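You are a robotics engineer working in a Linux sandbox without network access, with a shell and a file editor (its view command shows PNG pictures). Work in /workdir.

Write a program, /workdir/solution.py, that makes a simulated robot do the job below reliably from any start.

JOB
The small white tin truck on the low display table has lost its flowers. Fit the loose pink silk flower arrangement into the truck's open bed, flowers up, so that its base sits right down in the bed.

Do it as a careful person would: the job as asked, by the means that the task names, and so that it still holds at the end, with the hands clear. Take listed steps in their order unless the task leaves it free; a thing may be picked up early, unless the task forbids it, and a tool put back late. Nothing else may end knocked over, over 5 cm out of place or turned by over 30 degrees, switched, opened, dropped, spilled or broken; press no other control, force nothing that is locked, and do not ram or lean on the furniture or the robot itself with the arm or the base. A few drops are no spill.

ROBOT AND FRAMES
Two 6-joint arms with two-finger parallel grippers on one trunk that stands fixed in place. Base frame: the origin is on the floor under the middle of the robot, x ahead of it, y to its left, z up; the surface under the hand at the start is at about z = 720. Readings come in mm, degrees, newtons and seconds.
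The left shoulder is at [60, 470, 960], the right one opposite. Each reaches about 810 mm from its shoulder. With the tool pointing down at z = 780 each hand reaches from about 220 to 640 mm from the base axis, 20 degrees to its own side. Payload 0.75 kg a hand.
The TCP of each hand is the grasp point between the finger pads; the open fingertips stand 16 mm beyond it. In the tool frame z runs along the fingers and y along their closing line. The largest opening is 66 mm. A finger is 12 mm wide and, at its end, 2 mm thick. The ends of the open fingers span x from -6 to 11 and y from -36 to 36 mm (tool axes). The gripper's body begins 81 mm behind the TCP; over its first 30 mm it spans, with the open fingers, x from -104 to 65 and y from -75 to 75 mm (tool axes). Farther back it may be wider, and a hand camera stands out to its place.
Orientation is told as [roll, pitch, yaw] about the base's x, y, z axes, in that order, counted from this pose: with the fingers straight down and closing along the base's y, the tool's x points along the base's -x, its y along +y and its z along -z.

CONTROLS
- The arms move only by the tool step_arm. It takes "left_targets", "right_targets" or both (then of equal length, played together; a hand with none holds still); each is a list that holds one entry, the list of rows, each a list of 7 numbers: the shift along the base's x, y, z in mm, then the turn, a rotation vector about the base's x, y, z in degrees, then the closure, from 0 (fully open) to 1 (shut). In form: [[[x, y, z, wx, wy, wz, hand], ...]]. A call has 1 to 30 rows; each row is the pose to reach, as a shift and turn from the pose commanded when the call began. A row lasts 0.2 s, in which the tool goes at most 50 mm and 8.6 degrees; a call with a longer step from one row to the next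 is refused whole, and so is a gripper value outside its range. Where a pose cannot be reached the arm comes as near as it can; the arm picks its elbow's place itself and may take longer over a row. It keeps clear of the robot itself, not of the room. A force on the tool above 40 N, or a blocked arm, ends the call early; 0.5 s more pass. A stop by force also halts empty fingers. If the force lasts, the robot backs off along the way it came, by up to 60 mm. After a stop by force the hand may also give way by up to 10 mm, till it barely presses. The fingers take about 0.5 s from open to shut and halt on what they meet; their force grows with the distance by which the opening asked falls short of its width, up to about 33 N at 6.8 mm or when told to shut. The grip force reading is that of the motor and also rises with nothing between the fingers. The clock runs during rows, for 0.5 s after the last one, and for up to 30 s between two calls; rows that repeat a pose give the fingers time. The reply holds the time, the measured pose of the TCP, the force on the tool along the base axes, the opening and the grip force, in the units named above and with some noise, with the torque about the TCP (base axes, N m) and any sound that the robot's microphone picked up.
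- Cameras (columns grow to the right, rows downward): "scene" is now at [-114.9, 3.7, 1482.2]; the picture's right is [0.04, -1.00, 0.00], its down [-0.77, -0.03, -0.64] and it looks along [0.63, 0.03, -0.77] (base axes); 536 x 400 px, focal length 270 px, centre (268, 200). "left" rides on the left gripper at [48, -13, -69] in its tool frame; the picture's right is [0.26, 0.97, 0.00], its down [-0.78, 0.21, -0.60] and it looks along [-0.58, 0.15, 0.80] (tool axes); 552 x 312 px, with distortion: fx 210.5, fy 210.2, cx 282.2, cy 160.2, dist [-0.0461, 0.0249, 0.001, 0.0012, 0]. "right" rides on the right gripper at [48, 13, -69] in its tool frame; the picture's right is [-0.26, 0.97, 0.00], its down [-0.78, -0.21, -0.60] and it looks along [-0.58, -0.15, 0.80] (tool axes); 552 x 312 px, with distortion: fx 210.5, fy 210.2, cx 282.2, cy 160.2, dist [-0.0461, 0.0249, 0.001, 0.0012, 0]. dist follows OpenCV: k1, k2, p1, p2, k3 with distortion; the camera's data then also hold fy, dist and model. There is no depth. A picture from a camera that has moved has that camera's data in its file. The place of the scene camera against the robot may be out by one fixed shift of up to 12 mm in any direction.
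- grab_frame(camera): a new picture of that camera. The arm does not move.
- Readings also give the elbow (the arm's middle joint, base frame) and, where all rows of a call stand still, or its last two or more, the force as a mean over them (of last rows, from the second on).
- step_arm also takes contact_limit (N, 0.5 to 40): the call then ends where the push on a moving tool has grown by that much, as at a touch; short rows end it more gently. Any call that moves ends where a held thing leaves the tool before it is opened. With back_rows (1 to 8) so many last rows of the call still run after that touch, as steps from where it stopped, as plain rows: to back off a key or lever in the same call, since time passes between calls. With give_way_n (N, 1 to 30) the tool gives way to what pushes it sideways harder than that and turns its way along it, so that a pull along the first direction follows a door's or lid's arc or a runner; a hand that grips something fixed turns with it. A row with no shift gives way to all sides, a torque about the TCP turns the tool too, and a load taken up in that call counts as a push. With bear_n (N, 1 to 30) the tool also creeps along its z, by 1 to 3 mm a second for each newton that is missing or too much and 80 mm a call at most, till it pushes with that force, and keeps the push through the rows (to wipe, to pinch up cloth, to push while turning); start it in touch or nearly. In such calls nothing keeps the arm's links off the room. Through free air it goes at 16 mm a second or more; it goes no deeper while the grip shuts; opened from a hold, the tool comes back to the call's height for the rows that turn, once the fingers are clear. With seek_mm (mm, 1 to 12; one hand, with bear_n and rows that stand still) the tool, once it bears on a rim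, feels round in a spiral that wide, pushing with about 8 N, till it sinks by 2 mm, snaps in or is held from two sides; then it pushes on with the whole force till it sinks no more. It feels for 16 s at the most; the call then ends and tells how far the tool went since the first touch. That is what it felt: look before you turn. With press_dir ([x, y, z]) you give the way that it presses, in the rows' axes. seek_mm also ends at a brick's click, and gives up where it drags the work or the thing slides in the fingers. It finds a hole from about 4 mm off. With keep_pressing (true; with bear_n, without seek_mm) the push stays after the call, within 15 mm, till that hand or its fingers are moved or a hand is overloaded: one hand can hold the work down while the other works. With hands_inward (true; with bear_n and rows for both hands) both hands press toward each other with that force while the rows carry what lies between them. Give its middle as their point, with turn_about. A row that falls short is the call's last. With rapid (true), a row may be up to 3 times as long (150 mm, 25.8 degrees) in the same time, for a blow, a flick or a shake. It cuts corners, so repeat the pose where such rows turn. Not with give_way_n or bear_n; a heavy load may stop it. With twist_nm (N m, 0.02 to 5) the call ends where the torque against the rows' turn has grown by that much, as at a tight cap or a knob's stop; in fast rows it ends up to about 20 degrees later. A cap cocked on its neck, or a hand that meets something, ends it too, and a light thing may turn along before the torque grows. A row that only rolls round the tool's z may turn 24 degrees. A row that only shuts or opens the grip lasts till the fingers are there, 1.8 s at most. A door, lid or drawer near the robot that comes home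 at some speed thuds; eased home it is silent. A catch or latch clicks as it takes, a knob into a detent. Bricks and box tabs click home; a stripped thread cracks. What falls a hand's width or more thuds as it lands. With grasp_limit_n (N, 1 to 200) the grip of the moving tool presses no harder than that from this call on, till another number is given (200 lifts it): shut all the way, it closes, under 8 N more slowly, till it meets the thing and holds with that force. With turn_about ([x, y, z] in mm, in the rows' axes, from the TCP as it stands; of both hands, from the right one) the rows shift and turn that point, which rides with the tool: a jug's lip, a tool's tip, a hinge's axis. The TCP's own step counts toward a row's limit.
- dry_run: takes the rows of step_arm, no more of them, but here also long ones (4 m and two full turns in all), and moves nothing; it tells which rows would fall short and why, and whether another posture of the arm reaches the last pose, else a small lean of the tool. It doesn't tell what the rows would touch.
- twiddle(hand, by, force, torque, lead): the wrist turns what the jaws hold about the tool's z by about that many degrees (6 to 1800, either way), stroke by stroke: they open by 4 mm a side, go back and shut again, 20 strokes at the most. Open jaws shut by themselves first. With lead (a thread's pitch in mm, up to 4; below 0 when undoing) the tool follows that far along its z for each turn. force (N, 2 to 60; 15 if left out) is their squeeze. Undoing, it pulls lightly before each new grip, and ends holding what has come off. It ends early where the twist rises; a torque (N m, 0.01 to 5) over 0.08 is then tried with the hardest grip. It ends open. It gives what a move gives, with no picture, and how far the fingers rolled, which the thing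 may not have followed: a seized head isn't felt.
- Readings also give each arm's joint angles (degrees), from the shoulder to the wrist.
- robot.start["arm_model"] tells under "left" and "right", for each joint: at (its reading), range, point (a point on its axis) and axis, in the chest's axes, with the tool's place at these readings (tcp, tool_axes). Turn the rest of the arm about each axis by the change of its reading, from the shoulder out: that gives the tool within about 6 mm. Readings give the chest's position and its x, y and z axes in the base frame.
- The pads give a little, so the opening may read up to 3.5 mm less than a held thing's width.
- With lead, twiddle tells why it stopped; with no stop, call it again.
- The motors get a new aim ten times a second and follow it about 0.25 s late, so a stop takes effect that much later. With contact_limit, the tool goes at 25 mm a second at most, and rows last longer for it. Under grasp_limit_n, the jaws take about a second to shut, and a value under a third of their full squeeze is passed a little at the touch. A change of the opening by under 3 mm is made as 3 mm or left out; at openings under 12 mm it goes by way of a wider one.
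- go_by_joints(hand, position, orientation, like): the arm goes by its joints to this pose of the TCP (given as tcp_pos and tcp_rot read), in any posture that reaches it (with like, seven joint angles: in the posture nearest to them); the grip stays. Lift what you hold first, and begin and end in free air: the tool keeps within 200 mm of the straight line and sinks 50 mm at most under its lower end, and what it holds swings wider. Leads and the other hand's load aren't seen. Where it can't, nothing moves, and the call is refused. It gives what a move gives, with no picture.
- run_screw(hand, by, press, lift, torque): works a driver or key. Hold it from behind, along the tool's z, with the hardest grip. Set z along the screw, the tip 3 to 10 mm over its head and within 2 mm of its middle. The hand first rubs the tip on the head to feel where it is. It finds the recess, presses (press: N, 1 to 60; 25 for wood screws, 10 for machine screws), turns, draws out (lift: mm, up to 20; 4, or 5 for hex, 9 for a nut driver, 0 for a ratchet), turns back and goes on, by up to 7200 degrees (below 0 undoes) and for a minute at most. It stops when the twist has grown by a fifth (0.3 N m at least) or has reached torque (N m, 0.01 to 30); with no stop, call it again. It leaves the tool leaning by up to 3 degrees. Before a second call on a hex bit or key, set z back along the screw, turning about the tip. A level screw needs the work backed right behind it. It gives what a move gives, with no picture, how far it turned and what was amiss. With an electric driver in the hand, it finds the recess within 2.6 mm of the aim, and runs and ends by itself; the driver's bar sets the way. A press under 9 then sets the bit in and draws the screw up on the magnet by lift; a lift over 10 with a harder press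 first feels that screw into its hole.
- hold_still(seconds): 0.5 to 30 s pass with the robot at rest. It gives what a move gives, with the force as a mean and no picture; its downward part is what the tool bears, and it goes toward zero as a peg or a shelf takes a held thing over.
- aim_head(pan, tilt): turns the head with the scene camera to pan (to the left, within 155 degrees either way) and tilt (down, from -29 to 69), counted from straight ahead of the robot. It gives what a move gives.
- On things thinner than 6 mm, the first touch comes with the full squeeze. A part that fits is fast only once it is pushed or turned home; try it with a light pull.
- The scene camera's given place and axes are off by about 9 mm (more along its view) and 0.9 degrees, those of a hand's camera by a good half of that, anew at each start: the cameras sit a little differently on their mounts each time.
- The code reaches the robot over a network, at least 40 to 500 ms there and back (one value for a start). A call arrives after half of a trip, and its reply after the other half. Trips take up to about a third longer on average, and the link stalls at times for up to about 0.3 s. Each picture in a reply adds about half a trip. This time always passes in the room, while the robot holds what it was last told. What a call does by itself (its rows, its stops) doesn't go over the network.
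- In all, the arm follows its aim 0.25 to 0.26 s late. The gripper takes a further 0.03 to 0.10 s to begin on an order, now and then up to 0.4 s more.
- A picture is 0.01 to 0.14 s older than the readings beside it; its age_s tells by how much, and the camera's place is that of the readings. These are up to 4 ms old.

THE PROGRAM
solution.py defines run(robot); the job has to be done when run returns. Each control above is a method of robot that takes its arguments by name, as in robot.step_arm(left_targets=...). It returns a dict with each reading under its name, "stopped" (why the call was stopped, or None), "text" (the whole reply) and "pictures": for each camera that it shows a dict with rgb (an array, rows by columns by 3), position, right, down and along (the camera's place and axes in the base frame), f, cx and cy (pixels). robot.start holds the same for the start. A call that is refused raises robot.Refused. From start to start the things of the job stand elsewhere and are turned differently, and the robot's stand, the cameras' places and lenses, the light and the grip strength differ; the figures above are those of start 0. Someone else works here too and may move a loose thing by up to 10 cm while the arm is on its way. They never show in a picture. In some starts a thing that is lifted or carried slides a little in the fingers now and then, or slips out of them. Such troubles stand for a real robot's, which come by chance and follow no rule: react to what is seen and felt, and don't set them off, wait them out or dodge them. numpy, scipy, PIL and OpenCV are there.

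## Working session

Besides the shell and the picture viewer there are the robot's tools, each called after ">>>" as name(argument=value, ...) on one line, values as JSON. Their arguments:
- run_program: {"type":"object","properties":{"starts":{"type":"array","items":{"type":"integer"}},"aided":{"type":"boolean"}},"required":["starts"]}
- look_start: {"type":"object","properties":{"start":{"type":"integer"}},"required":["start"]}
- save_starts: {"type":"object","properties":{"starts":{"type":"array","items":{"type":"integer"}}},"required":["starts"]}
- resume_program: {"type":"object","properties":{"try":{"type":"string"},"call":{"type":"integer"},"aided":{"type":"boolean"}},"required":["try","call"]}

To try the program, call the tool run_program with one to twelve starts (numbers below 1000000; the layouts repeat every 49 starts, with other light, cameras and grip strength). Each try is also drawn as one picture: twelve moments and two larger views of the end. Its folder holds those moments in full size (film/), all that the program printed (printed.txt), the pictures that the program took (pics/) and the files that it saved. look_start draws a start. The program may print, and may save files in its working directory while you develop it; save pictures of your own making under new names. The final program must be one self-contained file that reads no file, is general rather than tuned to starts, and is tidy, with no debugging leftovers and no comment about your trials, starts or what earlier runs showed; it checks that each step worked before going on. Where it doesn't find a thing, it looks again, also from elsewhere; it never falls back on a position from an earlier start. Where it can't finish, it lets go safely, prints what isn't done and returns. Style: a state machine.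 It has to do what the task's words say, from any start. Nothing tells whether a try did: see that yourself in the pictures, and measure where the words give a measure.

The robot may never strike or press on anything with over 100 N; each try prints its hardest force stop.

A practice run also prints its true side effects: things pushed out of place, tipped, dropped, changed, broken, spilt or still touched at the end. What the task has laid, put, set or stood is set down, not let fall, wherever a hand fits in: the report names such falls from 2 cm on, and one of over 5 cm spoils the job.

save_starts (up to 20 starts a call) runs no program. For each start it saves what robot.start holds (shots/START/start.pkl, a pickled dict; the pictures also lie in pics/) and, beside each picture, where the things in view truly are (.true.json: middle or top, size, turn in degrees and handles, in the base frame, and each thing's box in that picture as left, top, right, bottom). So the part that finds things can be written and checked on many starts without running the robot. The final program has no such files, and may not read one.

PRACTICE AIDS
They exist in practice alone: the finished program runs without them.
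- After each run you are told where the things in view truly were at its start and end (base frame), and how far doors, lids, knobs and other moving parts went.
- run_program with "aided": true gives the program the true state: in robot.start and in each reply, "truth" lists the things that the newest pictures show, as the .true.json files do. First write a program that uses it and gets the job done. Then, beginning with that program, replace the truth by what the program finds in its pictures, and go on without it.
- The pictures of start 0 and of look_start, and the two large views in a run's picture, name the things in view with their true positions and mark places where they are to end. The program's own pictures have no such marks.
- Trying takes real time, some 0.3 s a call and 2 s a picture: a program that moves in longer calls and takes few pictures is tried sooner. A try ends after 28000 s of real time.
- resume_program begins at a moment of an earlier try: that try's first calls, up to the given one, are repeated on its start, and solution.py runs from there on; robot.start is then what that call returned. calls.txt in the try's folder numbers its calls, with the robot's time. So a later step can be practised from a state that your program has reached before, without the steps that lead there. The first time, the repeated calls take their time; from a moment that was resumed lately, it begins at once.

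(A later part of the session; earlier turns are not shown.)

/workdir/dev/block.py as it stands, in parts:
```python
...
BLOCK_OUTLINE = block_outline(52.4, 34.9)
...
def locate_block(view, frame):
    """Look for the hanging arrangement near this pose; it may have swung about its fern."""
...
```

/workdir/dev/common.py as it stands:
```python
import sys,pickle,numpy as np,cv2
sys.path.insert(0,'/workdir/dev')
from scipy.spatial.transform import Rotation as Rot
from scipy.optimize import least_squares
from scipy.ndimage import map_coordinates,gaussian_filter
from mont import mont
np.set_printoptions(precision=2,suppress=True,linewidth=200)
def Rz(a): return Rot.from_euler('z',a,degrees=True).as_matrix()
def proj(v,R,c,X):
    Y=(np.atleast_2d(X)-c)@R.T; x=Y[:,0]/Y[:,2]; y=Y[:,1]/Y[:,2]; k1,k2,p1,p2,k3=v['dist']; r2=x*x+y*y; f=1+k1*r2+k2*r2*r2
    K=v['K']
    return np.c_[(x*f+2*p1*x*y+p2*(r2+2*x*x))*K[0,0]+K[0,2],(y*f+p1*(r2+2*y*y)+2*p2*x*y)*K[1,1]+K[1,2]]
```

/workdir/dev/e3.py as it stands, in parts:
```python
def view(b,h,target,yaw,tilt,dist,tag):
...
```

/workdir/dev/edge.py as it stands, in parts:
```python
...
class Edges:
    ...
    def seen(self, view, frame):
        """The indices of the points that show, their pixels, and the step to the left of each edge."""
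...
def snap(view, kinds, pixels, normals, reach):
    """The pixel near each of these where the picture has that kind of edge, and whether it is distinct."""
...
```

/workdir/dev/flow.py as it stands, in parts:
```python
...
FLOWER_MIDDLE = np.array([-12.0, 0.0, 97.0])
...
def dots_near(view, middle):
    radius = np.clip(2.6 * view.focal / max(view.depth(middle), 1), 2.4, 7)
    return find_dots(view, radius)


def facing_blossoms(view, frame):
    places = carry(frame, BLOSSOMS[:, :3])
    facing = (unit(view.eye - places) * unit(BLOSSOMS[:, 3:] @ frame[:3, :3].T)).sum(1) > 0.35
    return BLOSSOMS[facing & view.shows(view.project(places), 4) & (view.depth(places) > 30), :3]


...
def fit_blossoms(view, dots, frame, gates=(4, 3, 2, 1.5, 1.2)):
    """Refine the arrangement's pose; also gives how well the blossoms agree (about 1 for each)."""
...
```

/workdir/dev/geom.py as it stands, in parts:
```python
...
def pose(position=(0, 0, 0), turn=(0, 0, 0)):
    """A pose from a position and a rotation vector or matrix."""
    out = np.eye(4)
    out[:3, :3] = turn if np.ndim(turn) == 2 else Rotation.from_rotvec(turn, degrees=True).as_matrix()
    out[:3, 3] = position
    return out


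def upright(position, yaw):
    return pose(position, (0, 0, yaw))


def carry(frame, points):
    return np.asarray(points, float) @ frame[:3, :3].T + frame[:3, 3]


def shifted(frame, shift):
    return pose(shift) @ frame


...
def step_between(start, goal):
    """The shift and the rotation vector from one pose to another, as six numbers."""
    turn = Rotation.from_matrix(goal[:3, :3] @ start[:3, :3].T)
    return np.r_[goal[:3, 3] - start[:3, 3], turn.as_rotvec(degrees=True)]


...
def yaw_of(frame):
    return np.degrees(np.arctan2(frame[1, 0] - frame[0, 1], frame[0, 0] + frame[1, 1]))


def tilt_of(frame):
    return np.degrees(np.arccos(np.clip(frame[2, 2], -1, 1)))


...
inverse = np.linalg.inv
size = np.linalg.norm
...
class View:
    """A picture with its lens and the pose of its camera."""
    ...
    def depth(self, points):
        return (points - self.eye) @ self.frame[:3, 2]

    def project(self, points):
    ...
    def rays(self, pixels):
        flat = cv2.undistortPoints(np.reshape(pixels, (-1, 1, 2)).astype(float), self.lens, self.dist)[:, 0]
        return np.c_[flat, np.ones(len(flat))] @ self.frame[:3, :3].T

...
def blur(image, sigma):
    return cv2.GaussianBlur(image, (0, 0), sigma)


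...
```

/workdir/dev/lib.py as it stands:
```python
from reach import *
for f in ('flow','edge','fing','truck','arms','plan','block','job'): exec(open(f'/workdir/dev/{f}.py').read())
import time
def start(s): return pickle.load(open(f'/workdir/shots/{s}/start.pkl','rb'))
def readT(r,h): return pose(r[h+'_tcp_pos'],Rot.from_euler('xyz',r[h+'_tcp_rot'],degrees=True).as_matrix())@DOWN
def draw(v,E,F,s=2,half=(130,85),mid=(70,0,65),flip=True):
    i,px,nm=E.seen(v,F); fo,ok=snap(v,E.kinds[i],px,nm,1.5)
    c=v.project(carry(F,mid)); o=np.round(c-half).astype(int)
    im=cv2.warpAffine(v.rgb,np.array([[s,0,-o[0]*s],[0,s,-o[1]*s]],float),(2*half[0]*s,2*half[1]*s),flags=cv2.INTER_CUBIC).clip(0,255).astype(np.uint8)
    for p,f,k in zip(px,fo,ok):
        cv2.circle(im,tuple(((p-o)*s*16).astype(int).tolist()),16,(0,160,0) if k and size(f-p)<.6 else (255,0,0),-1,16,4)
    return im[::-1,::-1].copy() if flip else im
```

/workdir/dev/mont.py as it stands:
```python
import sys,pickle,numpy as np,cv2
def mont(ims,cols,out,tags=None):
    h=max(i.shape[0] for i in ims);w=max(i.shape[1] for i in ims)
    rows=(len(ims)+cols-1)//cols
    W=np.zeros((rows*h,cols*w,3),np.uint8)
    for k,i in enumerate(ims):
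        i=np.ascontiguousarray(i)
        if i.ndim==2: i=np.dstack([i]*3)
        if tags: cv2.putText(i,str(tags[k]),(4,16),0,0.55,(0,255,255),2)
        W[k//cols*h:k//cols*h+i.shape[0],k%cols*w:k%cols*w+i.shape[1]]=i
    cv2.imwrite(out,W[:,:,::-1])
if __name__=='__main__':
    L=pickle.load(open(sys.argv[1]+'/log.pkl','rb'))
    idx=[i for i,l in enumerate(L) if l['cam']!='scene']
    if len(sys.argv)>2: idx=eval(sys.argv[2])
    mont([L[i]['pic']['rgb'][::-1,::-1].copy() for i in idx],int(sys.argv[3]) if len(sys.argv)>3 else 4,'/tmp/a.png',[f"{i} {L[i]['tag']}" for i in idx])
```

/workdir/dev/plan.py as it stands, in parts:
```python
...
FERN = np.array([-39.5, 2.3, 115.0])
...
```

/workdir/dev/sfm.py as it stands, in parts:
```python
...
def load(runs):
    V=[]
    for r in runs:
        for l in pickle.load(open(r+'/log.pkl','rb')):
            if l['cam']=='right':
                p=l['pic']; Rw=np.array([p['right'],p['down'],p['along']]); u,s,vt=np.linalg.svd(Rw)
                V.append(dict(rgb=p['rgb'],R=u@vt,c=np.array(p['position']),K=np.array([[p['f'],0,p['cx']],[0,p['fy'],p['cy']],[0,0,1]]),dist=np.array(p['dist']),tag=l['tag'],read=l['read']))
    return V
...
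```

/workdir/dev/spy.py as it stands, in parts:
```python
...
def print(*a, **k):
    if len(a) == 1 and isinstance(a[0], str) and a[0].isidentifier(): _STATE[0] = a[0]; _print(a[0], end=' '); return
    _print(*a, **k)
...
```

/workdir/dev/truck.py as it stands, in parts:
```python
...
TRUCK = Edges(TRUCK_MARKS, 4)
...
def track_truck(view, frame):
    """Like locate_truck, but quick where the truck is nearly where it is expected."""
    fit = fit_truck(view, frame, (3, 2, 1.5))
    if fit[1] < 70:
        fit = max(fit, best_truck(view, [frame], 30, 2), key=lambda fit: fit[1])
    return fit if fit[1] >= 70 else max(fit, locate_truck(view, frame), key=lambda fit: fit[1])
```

View /tmp/a.png

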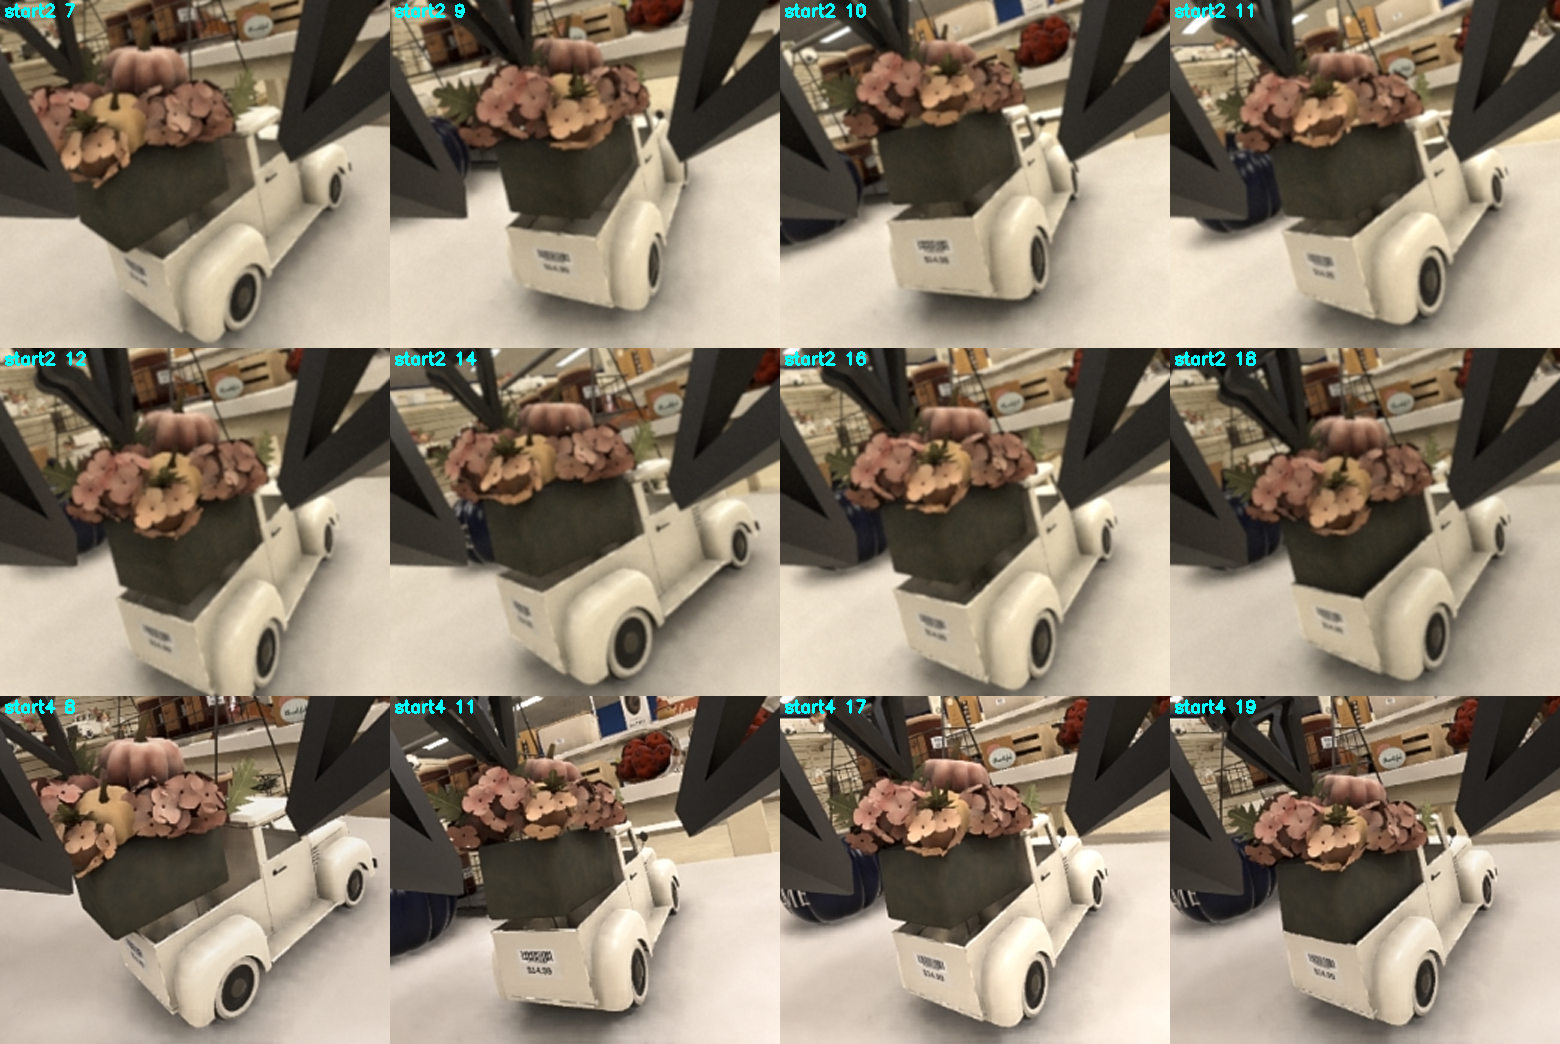

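View /workdir/runs/020_start9/film.png

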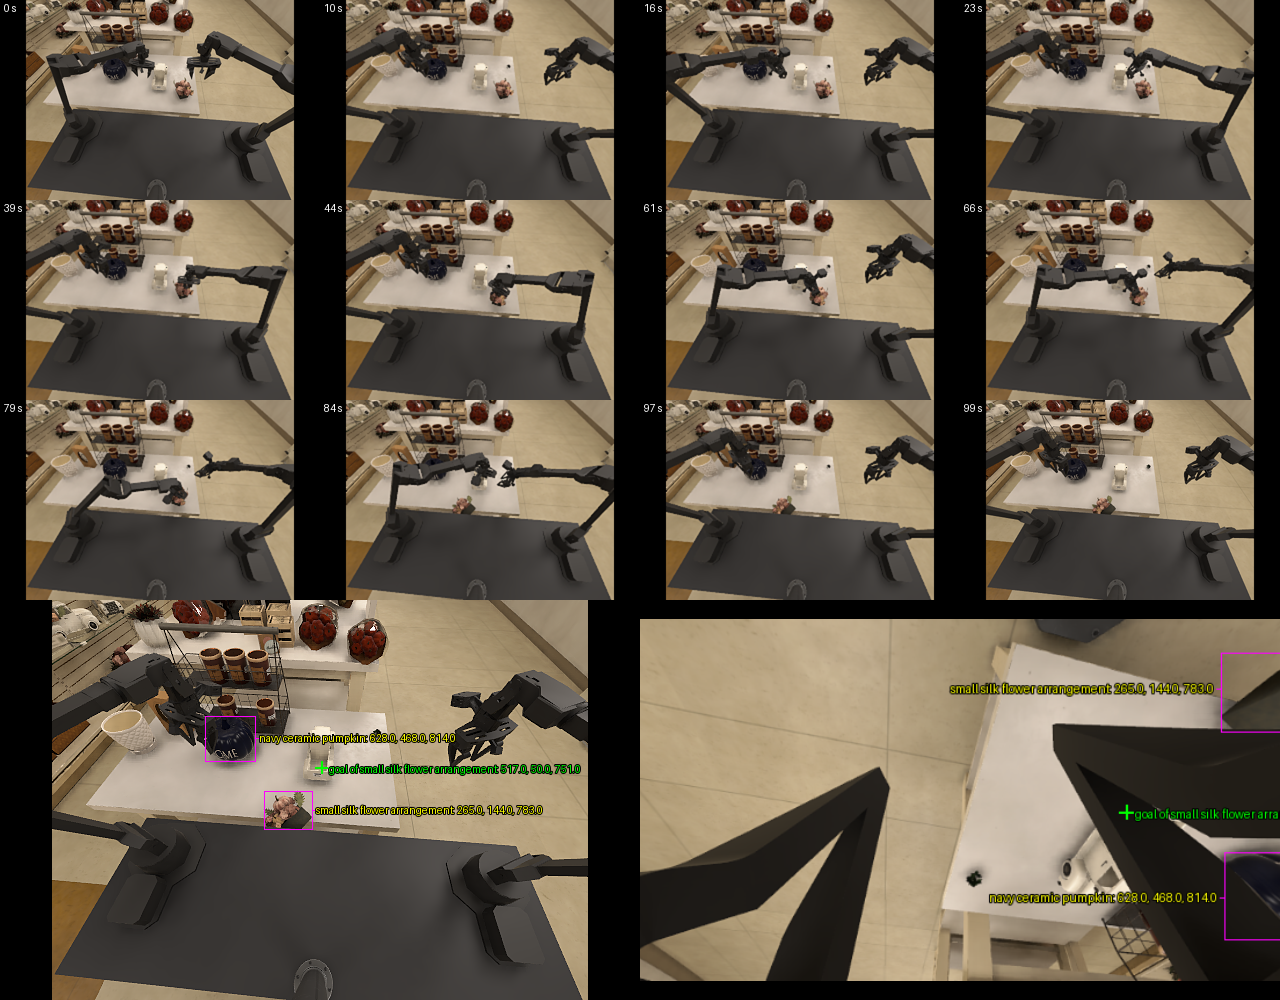

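```bash
cd /workdir; cat dev/fuse.py | head -32; python3 - <<'E'
import pickle
for d,ii in (('020_start9',(6,7,8)),('020_start4',(6,7,8))):
    L=pickle.load(open(f'runs/{d}/log.pkl','rb'))
    for i in ii: print(d,i,L[i]['read']['left_joint angles'],L[i]['read']['left_tcp_pos'],L[i]['read']['left_tcp_rot'])
E
```

```text
from common import *
V,M,mask=pickle.load(open('dev/match.pkl','rb'))
Rs,cs,X,ci,pi,n=pickle.load(open('dev/ba_obj.pkl','rb'))
D,rays=pickle.load(open('dev/depth.pkl','rb'))
PP=[];CC=[];DD=[]
for i in D:
    m=D[i]>0; P=cs[i]+(rays[m]@Rs[i])*D[i][m][:,None]; col=V[i]['rgb'][m]
    k=(np.abs(P[:,0])<105)&(np.abs(P[:,1])<85)&(P[:,2]>25)&(P[:,2]<155); P=P[k]; col=col[k]
    good=np.zeros(len(P)); bad=np.zeros(len(P))
    for j in D:
        if j==i: continue
        q=np.round(proj(V[j],Rs[j],cs[j],P)).astype(int); ok=(q[:,0]>=0)&(q[:,0]<552)&(q[:,1]>=0)&(q[:,1]<312); q[~ok]=0
        d=D[j][q[:,1],q[:,0]]*ok; z=(P-cs[j])@Rs[j][2]
        good+=(d>0)&(np.abs(d-z)<1.2); bad+=(d>0)&(d>z+5)
        c=V[j]['rgb'][q[:,1],q[:,0]].astype(int); bad+=ok&(c.min(1)>130)&(np.ptp(c,axis=1)<22)&(d==0)
    k=(good>=6)&(bad<good*.35)&(np.ptp(col.astype(int),axis=1)>0.12*col.max(1))
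    PP.append(P[k]);CC.append(col[k]); d=cs[i]-P[k]; DD.append(d/np.linalg.norm(d,axis=1)[:,None])
P=np.concatenate(PP);C=np.concatenate(CC);Dr=np.concatenate(DD); print(len(P),np.percentile(P,[.01,99.99],axis=0))
pickle.dump((P,C,Dr),open('dev/cloud.pkl','wb'))
def ortho(a,b,d,sa=1):
    k=4; im=np.full((720,880,3),255,np.uint8); o=np.argsort(P@d)
    u=(sa*P[o,a]*k+440).astype(int); v=(360-(P[o,b]-(75 if b==2 else 0))*k).astype(int)
    for du in(0,1):
        for dv in(0,1): im[v+dv,u+du]=C[o]
    for x in range(-100,101,20):
        cv2.line(im,(440+sa*x*k,0),(440+sa*x*k,720),(120,160,255)); cv2.putText(im,'xyz'[a]+str(x),(442+sa*x*k,715),0,.45,(0,0,200))
    for y in range(-80,161,20):
        v=int(360-(y-(75 if b==2 else 0))*k); cv2.line(im,(0,v),(880,v),(120,160,255)); cv2.putText(im,'xyz'[b]+str(y),(2,v-2),0,.45,(0,0,200))
    return im
mont([ortho(0,1,[0,0,1]),ortho(0,2,[0,-1,0]),ortho(1,2,[1,0,0]),ortho(0,2,[0,1,0],-1)],2,'/tmp/a.png')
020_start9 6 [63.0, 35.4, 0.0, 68.4, 1.0, 50.7, 6.1] [329.7, -65.8, 917.9] [-4.0, -25.2, -55.5]
020_start9 7 [64.8, 52.1, 0.0, 37.8, -6.4, 74.5, -146.8] [346.1, -88.3, 906.3] [3.2, 16.4, 148.1]
020_start9 8 [58.3, 33.4, 0.0, 60.3, -9.6, 67.8, -139.8] [389.5, -5.1, 971.3] [4.5, 20.1, 160.6]
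020_start4 6 [66.3, 38.1, 0.0, 62.9, -2.3, 53.6, 4.2] [311.7, -87.9, 921.7] [0.4, -25.5, -63.1]
020_start4 7 [68.3, 53.8, 0.0, 34.7, -8.6, 74.1, -151.6] [321.8, -111.3, 908.4] [0.6, 19.3, 139.2]
020_start4 8 [55.7, 24.8, 0.0, 78.4, -11.9, 59.5, -139.3] [389.3, 50.1, 951.7] [2.2, 20.4, 161.0]
```

```bash
cd /workdir; cat > /tmp/p.py <<'E'
import sys; sys.path.insert(0,'dev')
from common import *
P,C,Dr=pickle.load(open('dev/cloud.pkl','rb'))
m=P[:,0]>25; P=P[m];C=C[m]
k=6
def ortho(a,b,d,o0,sel=None):
    im=np.full((900,760,3),255,np.uint8); Q,c=(P,C) if sel is None else (P[sel],C[sel]); o=np.argsort(Q@d)
    f=lambda x,y:((np.array(x)-o0[0])*k+380,450-(np.array(y)-o0[1])*k)
    u,v=[z.astype(int) for z in f(Q[o,a],Q[o,b])]; ok=(u>0)&(u<758)&(v>0)&(v<898)
    for du in(0,1):
        for dv in(0,1): im[v[ok]+dv,u[ok]+du]=c[o][ok]
    for x in range(-100,161,10):
        uu,vv=f(x,x); cv2.line(im,(int(uu),0),(int(uu),900),(190,210,255)); cv2.putText(im,str(x),(int(uu)+2,895),0,.4,(0,0,200)); cv2.line(im,(0,int(vv)),(760,int(vv)),(190,210,255)); cv2.putText(im,str(x),(2,int(vv)-2),0,.4,(0,0,200))
    return im,lambda x0,y0,x1,y1:cv2.rectangle(im,tuple(map(int,f(x0,y0))),tuple(map(int,f(x1,y1))),(255,0,0),1)
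a,r=ortho(0,1,[0,0,1],(60,0)); r(56.7,-42,120,42); r(-52,-35,52.5,35)
b,r=ortho(1,2,[1,0,0],(0,80),P[:,0]>54); r(-42,20,42,112)
mont([a,b],2,'/tmp/a.png')
E
python3 /tmp/p.py
```

```text
(no output)
```

View /tmp/a.png

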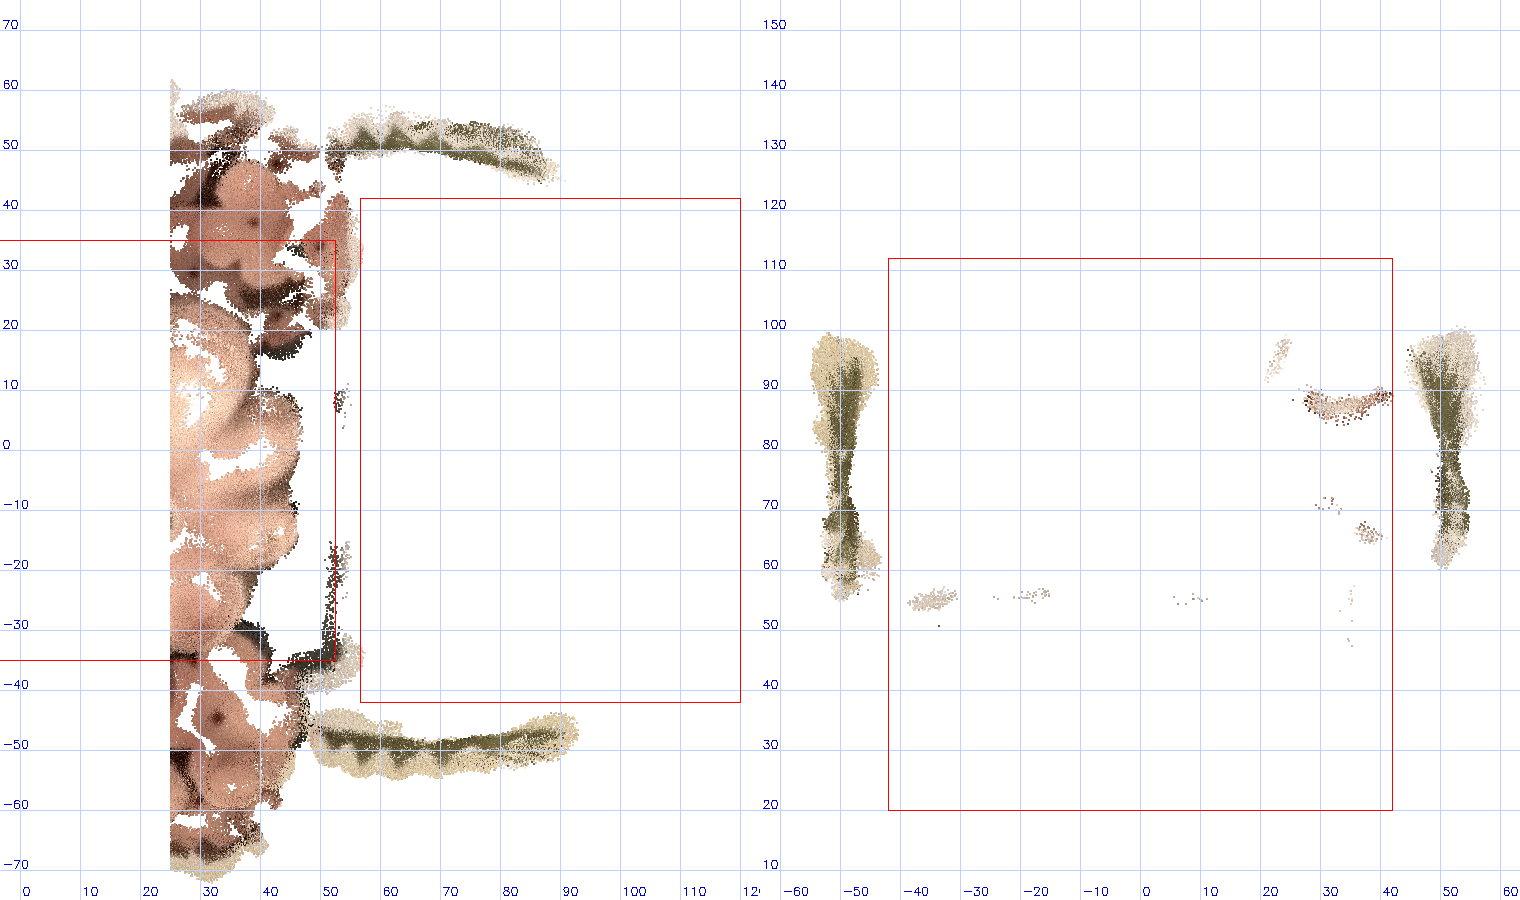

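```bash
cd /workdir; cat >> dev/lib.py <<'E'
def log(d): return pickle.load(open(f'/workdir/runs/{d}/log.pkl','rb'))
def vw(l): return View(l['pic'],l['frame'])
def six(F): return step_between(np.eye(4),F)
def trel(l):
    t=l['truth']
    if 'F' not in t or 'B' not in t: return None
    return np.r_[carry(inverse(upright([*t['B']['top'][:2],720],t['B']['yaw'])),t['F']['centre'])-[3.5,0,73],t['F']['yaw']-t['B']['yaw'],t['F']['tilt']]
def frel(R): return np.r_[carry(R,[3.5,0,73])-[3.5,0,73],yaw_of(R),tilt_of(R)]
def overlay(v,T,F,s=2,half=(110,100)):
    c=v.project(carry(T,[15,0,105])); o=np.round(c-half).astype(int)
    im=cv2.warpAffine(v.rgb,np.array([[s,0,-o[0]*s],[0,s,-o[1]*s]],float),(2*half[0]*s,2*half[1]*s),flags=cv2.INTER_CUBIC).clip(0,255).astype(np.uint8)
    pt=lambda p:tuple(((p-o)*s*16).astype(int).tolist())
    for E,G in ((TRUCK,T),(BLOCK_OUTLINE,F)):
        if G is None: continue
        i,px,nm=E.seen(v,G); fo,ok=snap(v,E.kinds[i],px,nm,1.5)
        for p,f,k in zip(px,fo,ok): cv2.circle(im,pt(p),16,(0,200,0) if k and size(f-p)<.6 else (255,0,0),-1,16,4)
    if F is not None:
        for d in dots_near(v,carry(F,FLOWER_MIDDLE)): cv2.circle(im,pt(d),70,(0,255,255),1,16,4)
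        for p in v.project(carry(F,facing_blossoms(v,F))): cv2.circle(im,pt(p),18,(0,0,255),-1,16,4)
    return im[::-1,::-1].copy()
np.set_printoptions(precision=1)
E
cat > /tmp/p.py <<'E'
import sys; sys.path.insert(0,'dev')
from lib import *
ims=[];tags=[]
for d,ii in (('020_start2',[7,9,10,11,12,13,14,15,16,18]),('020_start4',[8,10,11,12,13,14,15,16,17,19]),('020_start14',[26,28,29,30,31,32,33,34,35,37])):
    L=log(d)
    for i in ii:
        l=L[i]; v=vw(l); j=l['job']; t=time.time()
        T,s=track_truck(v,j['truck_for'][l['cam']]); t1=time.time()
        ex=inverse(j['truck_for'][j['hand']])@j['tools'][j['hand']]@inverse(j['grip'])
        F,q=locate_block(v,T@ex); R=inverse(T)@F; e=carry(inverse(T),v.eye)
        print(d[4:],i,'az%.0f el%.0f'%(np.degrees(np.arctan2(-e[1],-e[0])),np.degrees(np.arctan2(e[2]-97,size(e[:2])))),round(s),round(q,2),six(R),'err',frel(R)-trel(l),'%.1f %.1f'%(t1-t,time.time()-t1))
        if i in ii[1:7:2]+[ii[0]]: ims.append(overlay(v,T,F,2,(95,85))); tags.append(f'{d[4:]} {i}')
mont(ims,4,'/tmp/a.png',tags)
E
python3 /tmp/p.py
```

```text
start2 7 az53 el25 83 0.47 [-22.3   5.   98.    0.6   2.2  -2.7] err [ 2.   4.  -2.2  0.3  0.3] 0.0 0.4
start2 9 az32 el25 58 0.87 [-11.9 -11.4  94.5  -1.6  -2.   -1.6] err [-14.9  -8.4  -1.5  -1.6  -0.5] 1.1 0.4
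start2 10 az33 el14 78 0.82 [-12.2 -12.2  91.2  -0.7  -1.2  -1.6] err [-14.2  -9.4  -4.7  -1.6  -1.6] 1.0 0.3
start2 11 az45 el16 78 0.77 [-10.5 -14.9  91.5  -1.5  -1.4  -2.5] err [-12.8 -11.1  -4.4  -2.5  -1. ] 1.4 0.3
start2 12 az44 el27 82 0.8 [-11.9 -15.9  96.5  -2.5  -1.7  -2.1] err [-14.5 -10.8   1.5  -2.1   0. ] 0.1 0.3
start2 13 az57 el27 92 0.77 [-10.5 -19.8  97.6  -1.9  -0.9  -1.3] err [-12.1 -15.4   3.6  -1.3  -0.9] 0.0 0.3
start2 14 az58 el16 91 0.84 [ -6.3 -17.7  89.8  -4.5  -1.9  -4.9] err [ -8.9 -10.2  -4.3  -4.9   1.8] 1.0 0.2
start2 15 az45 el22 76 0.87 [-13.3 -17.1  95.4  -1.8  -1.1  -1.2] err [-14.2 -12.9   1.5  -1.2  -0.9] 0.0 0.3
start2 16 az45 el22 70 0.86 [-14.3 -18.1  96.1  -1.7  -0.8  -0.8] err [-17.8 -17.9   0.1  -0.8  -2.1] 0.1 0.4
start2 18 az44 el21 92 0.88 [-17.3 -19.5  98.   -0.3  -0.7  -0.7] err [-16.7 -19.2  13.   -1.7  -2.3] 0.2 0.4
start4 8 az59 el25 80 0.63 [-31.8  -4.2 104.9   4.    3.1   0.8] err [ -1.4 -10.2   5.5   1.8   4.1] 0.0 0.3
start4 10 az32 el24 64 0.89 [-30.6 -18.8 104.5   0.7   1.5   1. ] err [-23.2 -19.7  11.4   0.   -3.3] 0.9 0.3
start4 11 az33 el14 99 0.75 [-6.7 -9.  89.1 -0.5 -2.3 -3.5] err [-5.  -8.4 -3.9 -4.5 -2.7] 0.1 0.3
start4 12 az43 el15 103 0.74 [ -8.1 -13.1  90.2  -1.9  -2.   -3.7] err [ -6.1 -10.9  -2.7  -4.7  -2.3] 0.1 0.3
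start4 13 az42 el26 103 0.92 [-27.7 -24.5 107.3   1.6   1.9   1.9] err [-20.7 -26.4  14.1   0.9  -2.5] 0.2 0.4
start4 14 az53 el26 118 0.67 [ 3.4 13.9 73.5  2.6  2.2  2.3] err [ 10.7  10.8 -18.8   1.3  -1.6] 1.3 0.4
start4 15 az55 el15 114 0.8 [-11.9 -20.9  92.7  -1.8  -0.9  -2.4] err [ -8.5 -18.7   0.7  -3.4  -3. ] 0.1 0.4
start4 16 az43 el21 106 0.8 [-20.1 -20.8  99.   -0.3  -0.5  -0.5] err [-16.3 -20.5   8.   -1.5  -5.4] 0.1 0.4
start4 17 az43 el21 116 0.72 [ -5.3 -11.9  90.   -3.7  -3.3  -4.6] err [-7.8 -9.4 -4.1 -4.6 -1.1] 0.2 0.4
start4 19 az43 el21 96 0.82 [-23.7 -22.5 100.2  -0.4  -0.4  -0.5] err [-25.7 -23.1  21.2  -0.5  -8.5] 0.1 0.4
start14 26 az-57 el26 74 0.92 [-31.7  -2.4 103.8  -2.7   1.8  -4.5] err [-0.9  4.7  2.6 -0.5  1.2] 0.1 0.4
start14 28 az-44 el40 -7 0.6 [-18.4  13.   87.9   8.7  20.8   4.4] err [16.2  6.6 -8.9  5.4 18.6] 1.3 0.4
start14 29 az-44 el37 1 0.57 [-6.8 -3.2 65.4  2.9 21.1  2.9] err [ 27.9  -2.9 -30.9   3.9  17.3] 1.4 0.3
start14 30 az-42 el39 -13 0.57 [-1.3 -8.7 52.5  6.4 21.9  3.4] err [ 34.4 -12.5 -44.5   4.5  18.9] 1.5 0.4
start14 31 az-42 el38 -10 0.59 [-10.6  -4.9  63.4   2.1  25.3   0.5] err [ 28.7  -4.3 -35.1   1.6  21.4] 1.4 0.4
start14 32 az-44 el36 -1 0.58 [-10.2  -0.7  70.3   2.1  21.5   2.5] err [ 24.9   1.5 -25.1   3.5  17.6] 1.4 0.3
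start14 33 az-45 el34 11 0.5 [-0.6  3.5 55.2  3.8 20.7  3.3] err [ 33.6   3.7 -39.9   4.3  17. ] 1.6 0.5
start14 34 az-44 el33 9 0.51 [-3.7  5.7 58.9  2.8 20.7  3.1] err [ 30.5   7.1 -36.1   4.2  16.9] 1.4 0.3
start14 35 az-44 el35 4 0.55 [ 1.7  7.4 52.8  9.2 20.9  3. ] err [ 32.2  -0.  -46.1   3.1  18.9] 1.4 0.5
start14 37 az-43 el32 13 0.47 [-22.1  21.9 106.2  -0.6   4.3   0. ] err [-13.1  25.6  18.7   0.    2.3] 1.4 0.3
```

View /tmp/a.png

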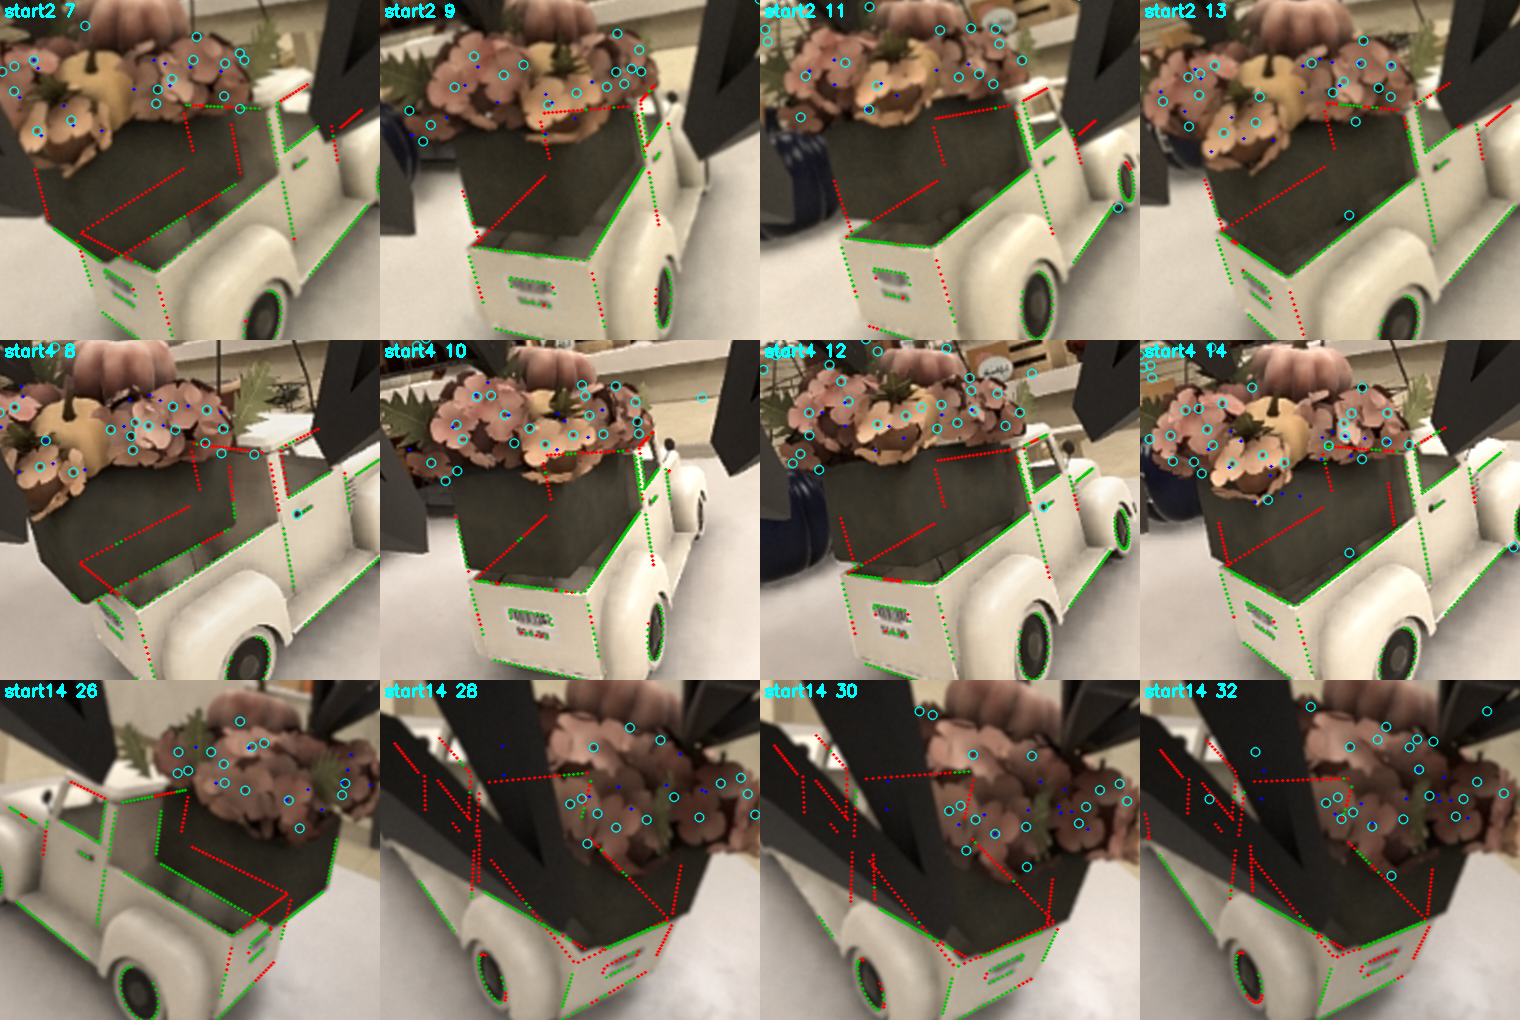

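```bash
cd /workdir; cat > /tmp/p.py <<'E'
import sys; sys.path.insert(0,'dev')
from lib import *
def slide_dots(view,dots,guesses,reach):
    ranked=[]
    bins=np.arange(-reach,reach+.1,1.)
    for frame in guesses:
        px=view.project(carry(frame,facing_blossoms(view,frame)))
        sh=(dots[:,None]-px).reshape(-1,2)
        votes=blur(np.histogram2d(*sh.T,bins=(bins,bins))[0],1.0)
        best=np.unravel_index(votes.argmax(),votes.shape)
        ranked.append((votes.max(),frame,px.mean(0),bins[list(best)]+.5))
    ranked.sort(key=lambda e:-e[0])
    for _,frame,pixel,shift in ranked:
        a,b=view.rays([pixel,pixel+shift]); yield shifted(frame,(b-a)*view.depth(carry(frame,FLOWER_MIDDLE)))
ims=[];tags=[]
for d,ii in (('020_start2',[7,9,10,11,12,13,14,15,16,18]),('020_start4',[8,10,11,12,13,14,15,16,17,19]),('020_start14',[26])):
    L=log(d)
    for i in ii:
        l=L[i]; v=vw(l); j=l['job']; t=time.time()
        T,s=track_truck(v,j['truck_for'][l['cam']]); t1=time.time()
        ex=T@inverse(j['truck_for'][j['hand']])@j['tools'][j['hand']]@inverse(j['grip'])
        dots=dots_near(v,carry(ex,FLOWER_MIDDLE)); sight=ex[:3,3]-v.eye
        gs=(shifted(ex@pose(FERN,(r,p,y))@pose(-FERN),f*sight) for f in (-.08,-.04,0,.04,.08) for r in (-4,0,4) for p in (-4,0,4,8) for y in (-4,0,4))
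        F,q=max((fit_blossoms(v,dots,g,(3,2,1.5,1.2)) for g in itertools.islice(slide_dots(v,dots,gs,30),6)),key=lambda x:x[1])
        R=inverse(T)@F; e=carry(inverse(T),v.eye)
        print(d[4:],i,'az%.0f el%.0f'%(np.degrees(np.arctan2(-e[1],-e[0])),np.degrees(np.arctan2(e[2]-97,size(e[:2])))),round(s),round(q,2),six(R),'err',frel(R)-trel(l),'%.1f %.1f'%(t1-t,time.time()-t1))
        if i in ii[1:7:2]+[ii[0]]: ims.append(overlay(v,T,F,3,(80,70))); tags.append(f'{d[4:]} {i}')
mont(ims,3,'/tmp/a.png',tags)
E
python3 /tmp/p.py; cat dev/dots2.py
```

```text
start2 7 az53 el25 83 6.79 [-26.5  -2.7 103.3   0.9   1.9  -2.3] err [-2.6 -4.1  3.1  0.7  0.1] 0.1 0.4
start2 9 az32 el25 58 4.97 [-10.4   2.5  97.3   0.6   4.2   4.5] err [-5.7  3.2  0.9  4.5  1.2] 1.2 0.4
start2 10 az33 el14 78 4.11 [ -9.7 -16.7  97.3   0.7   1.7  -6. ] err [ -8.1 -16.    1.2  -6.   -1.1] 1.4 0.4
start2 11 az45 el16 78 0.0 [  5.3  21.6 101.4   1.    1.7   7.7] err [ 6.9 22.9  5.3  7.7 -1. ] 1.5 0.3
start2 12 az44 el27 82 6.3 [-5.5 -4.5 99.2  1.1  2.2  0.4] err [-3.2 -3.9  4.   0.4 -0.5] 0.2 0.5
start2 13 az57 el27 92 6.77 [-5.5 -5.8 97.4  0.7  2.8  0.4] err [-2.4 -4.6  3.1  0.4 -0.1] 0.0 0.4
start2 14 az58 el16 91 3.51 [-9.3 17.1 96.5  2.8  4.4  8.2] err [-4.  16.5  1.9  8.2  2.2] 1.5 0.4
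start2 15 az45 el22 76 3.3 [  2.7 -10.8 103.5   1.2  -2.8  -3.4] err [ -0.4 -10.4   9.5  -3.4   0. ] 0.1 0.4
start2 16 az45 el22 70 3.82 [ -1.6   2.5 100.5   1.1   1.7   1.7] err [-1.9 -0.7  4.4  1.7 -2. ] 0.0 0.4
start2 18 az44 el21 92 4.73 [-5.  -4.2 89.2  3.  -1.2 -0.6] err [-5.1 -8.1  4.2 -1.6  0.3] 0.2 0.5
start4 8 az59 el25 80 6.8 [-28.5  -0.6 100.3  -0.5   0.8  -1.5] err [-1.  -1.1  1.3 -0.5 -0. ] 0.1 0.5
start4 10 az32 el24 64 0.0 [-12.2  -6.8  99.1   1.    1.7  -3.6] err [-4.6 -8.4  5.9 -4.6 -3. ] 1.4 0.2
start4 11 az33 el14 99 5.44 [ -7.9   2.2 100.9   1.5   1.2   2.8] err [-1.8  0.5  7.8  1.8 -3.1] 0.2 0.4
start4 12 az43 el15 103 0.0 [-6.   7.1 98.7  1.1  1.7  0.4] err [ 0.7  5.7  5.6 -0.6 -3. ] 0.2 0.3
start4 13 az42 el26 103 0.0 [-21.2  -4.9  94.3   1.1   5.8   0.4] err [-9.3 -6.2  0.6 -0.6  0.9] 0.2 0.3
start4 14 az53 el26 118 7.9 [-13.6  -4.5  95.9   0.1   5.    1. ] err [-2.7 -4.5  3.4  0.   0. ] 1.6 0.3
start4 15 az55 el15 114 3.74 [  1.2   0.  102.2   8.7   0.9 -11.4] err [  5.6 -11.8   9.3 -12.5   3.7] 0.2 0.3
start4 16 az43 el21 106 0.0 [-22.8   9.4  86.9   1.3   9.9   4.5] err [-5.7  8.5 -5.8  3.5  4. ] 0.2 0.2
start4 17 az43 el21 116 0.0 [-18.3  -2.2  94.4   1.4   6.4  -0.5] err [-8.7 -6.  -0.4 -0.5  0.5] 0.1 0.2
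start4 19 az43 el21 96 4.96 [-13.3  -4.3  82.4   0.1   8.4  -0.4] err [-4.2 -5.4  2.1 -0.4 -0.6] 0.2 0.4
start14 26 az-57 el26 74 0.0 [-57.3   4.8 110.7  -5.1   5.4  -0.5] err [-22.   15.2   8.8   3.5   5.4] 0.2 0.3
from common import *
from geom import *
V,M,mask=pickle.load(open('dev/match.pkl','rb'))
Rs,cs,X,ci,pi,n=pickle.load(open('dev/ba_obj.pkl','rb'))
def mkview(i):
    K=V[i]['K']; return View(dict(rgb=V[i]['rgb'],f=K[0,0],fy=K[1,1],cx=K[0,2],cy=K[1,2],dist=V[i]['dist']),pose(cs[i],Rs[i].T))
def find_dots(view, radius):
    green = blur(view.rgb[..., 1], max(0.5, 0.22 * radius))
    dip = blur(green, 0.5 * radius) - green
    tint = blur(view.rgb, 0.3 * radius)
    peaks = (dip == cv2.dilate(dip, np.ones((3, 3)))) & (dip > 0.02 * green) & (tint[..., 0] > 1.2 * tint[..., 1])
    rows, cols = np.nonzero(peaks[1:-1, 1:-1])
    pixels = np.c_[cols, rows] + 1.0
    for axis, step in enumerate(np.eye(2)):
        before, here, after = (sample(dip, pixels.round() + k * step) for k in (-1, 0, 1))
        pixels[:, axis] += np.clip(0.5 * (before - after) / (before - 2 * here + after - 1e-6), -0.49, 0.49)
    angles = np.arange(16) * np.pi / 8
    ring = sample(green, pixels[:, None] + radius * np.c_[np.cos(angles), np.sin(angles)])
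    centre = sample(green, pixels)
    rise = ring.min(1) - centre
    keep = (rise > 0.06 * (centre + 15)) & (rise > 0.35 * (np.median(ring, 1) - centre))
    return pixels[keep]
if __name__=='__main__':
    W=[mkview(i) for i in range(len(V))]
    det=[find_dots(v,2.6*210/v.depth(np.array([0,0,95.]))) if v.depth(np.array([0,0,95.]))>90 else np.zeros((0,2)) for v in W]
    L0=pickle.load(open('dev/dots.pkl','rb')); cand=[l[0] for l in L0]
    dirs=unit(cs-[0,0,90])
    # more candidates from pairs of neighbouring views
    for i,j in itertools.combinations(range(93),2):
        if not 0.93<dirs[i]@dirs[j]<0.985 or max(dirs[i,2],dirs[j,2])>.8: continue
        a,b=unit(W[i].rays(det[i]))[:,None],unit(W[j].rays(det[j]))[None]; nn=np.cross(a,b); t=cs[j]-cs[i]
        ok=np.abs(unit(nn)@t)<.3; s=(np.cross(t,b)*nn).sum(-1)/(nn*nn).sum(-1); P=(cs[i]+a*s[...,None])[ok]
        cand+=list(P[(np.abs(P[:,:2]).max(1)<90)&(P[:,2]>55)&(P[:,2]<120)])
    cand=np.array(cand); cnt=sum((size(v.project(cand)[:,None]-d[None],axis=2).min(1)<.7)*1 for v,d in zip(W[:93],det))
    L=[]
    for k in np.argsort(-cnt):
        x=cand[k]
        if cnt[k]<6 or any(size(x-l[0])<5 for l in L): continue
        for it in range(2):
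            o=[]
            for i in range(93):
                e=size(det[i]-W[i].project(x),axis=1); j=e.argmin()
                if e[j]<.8: o.append((i,det[i][j]))
            r=least_squares(lambda x:np.concatenate([W[i].project(x)-u for i,u in o]),x,loss='cauchy',f_scale=.3); x=r.x
        d=unit(np.array([cs[i]-x for i,_ in o])); 
        L.append((x,len(o),np.sqrt(np.mean(r.fun**2)),o))
        for i,u in o: det[i]=det[i][size(det[i]-u,axis=1)>0]
        cnt=cnt
    L=[l for l in L if l[1]>=7 and l[2]<.24]
    # facing: the direction that best separates views that see a dot from those that do not
    N=unit(np.random.default_rng(0).normal(size=(3000,3))); out=[]
    for x,c,e,o in L:
        d=unit(cs[:93]-x); seen=np.zeros(93); seen[[i for i,_ in o]]=1; inpic=np.array([v.shows(v.project(x),4) for v in W[:93]])
        sc=((np.clip((d@N.T-.5)*6,-1,1))*((seen*3-1)*inpic)[:,None]).sum(0); m=N[sc.argmax()]
        out.append(np.r_[x,m,c,e,seen[(d@m>.5)&inpic].mean()])
    out=np.array(out); print(len(out)); print(out.round(2)); np.save('dev/dots2.npy',out)
```

```bash
cd /workdir; python3 - <<'E'
import sys; sys.path.insert(0,'dev')
from lib import *
L=log('020_start2'); M=log('020_start4'); N=log('020_start9')
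mont([x['pic']['rgb'][::-1,::-1].copy() for x in (L[8],L[17],L[11],M[9],M[18],N[9])],3,'/tmp/a.png')
E
```

```text
(no output)
```

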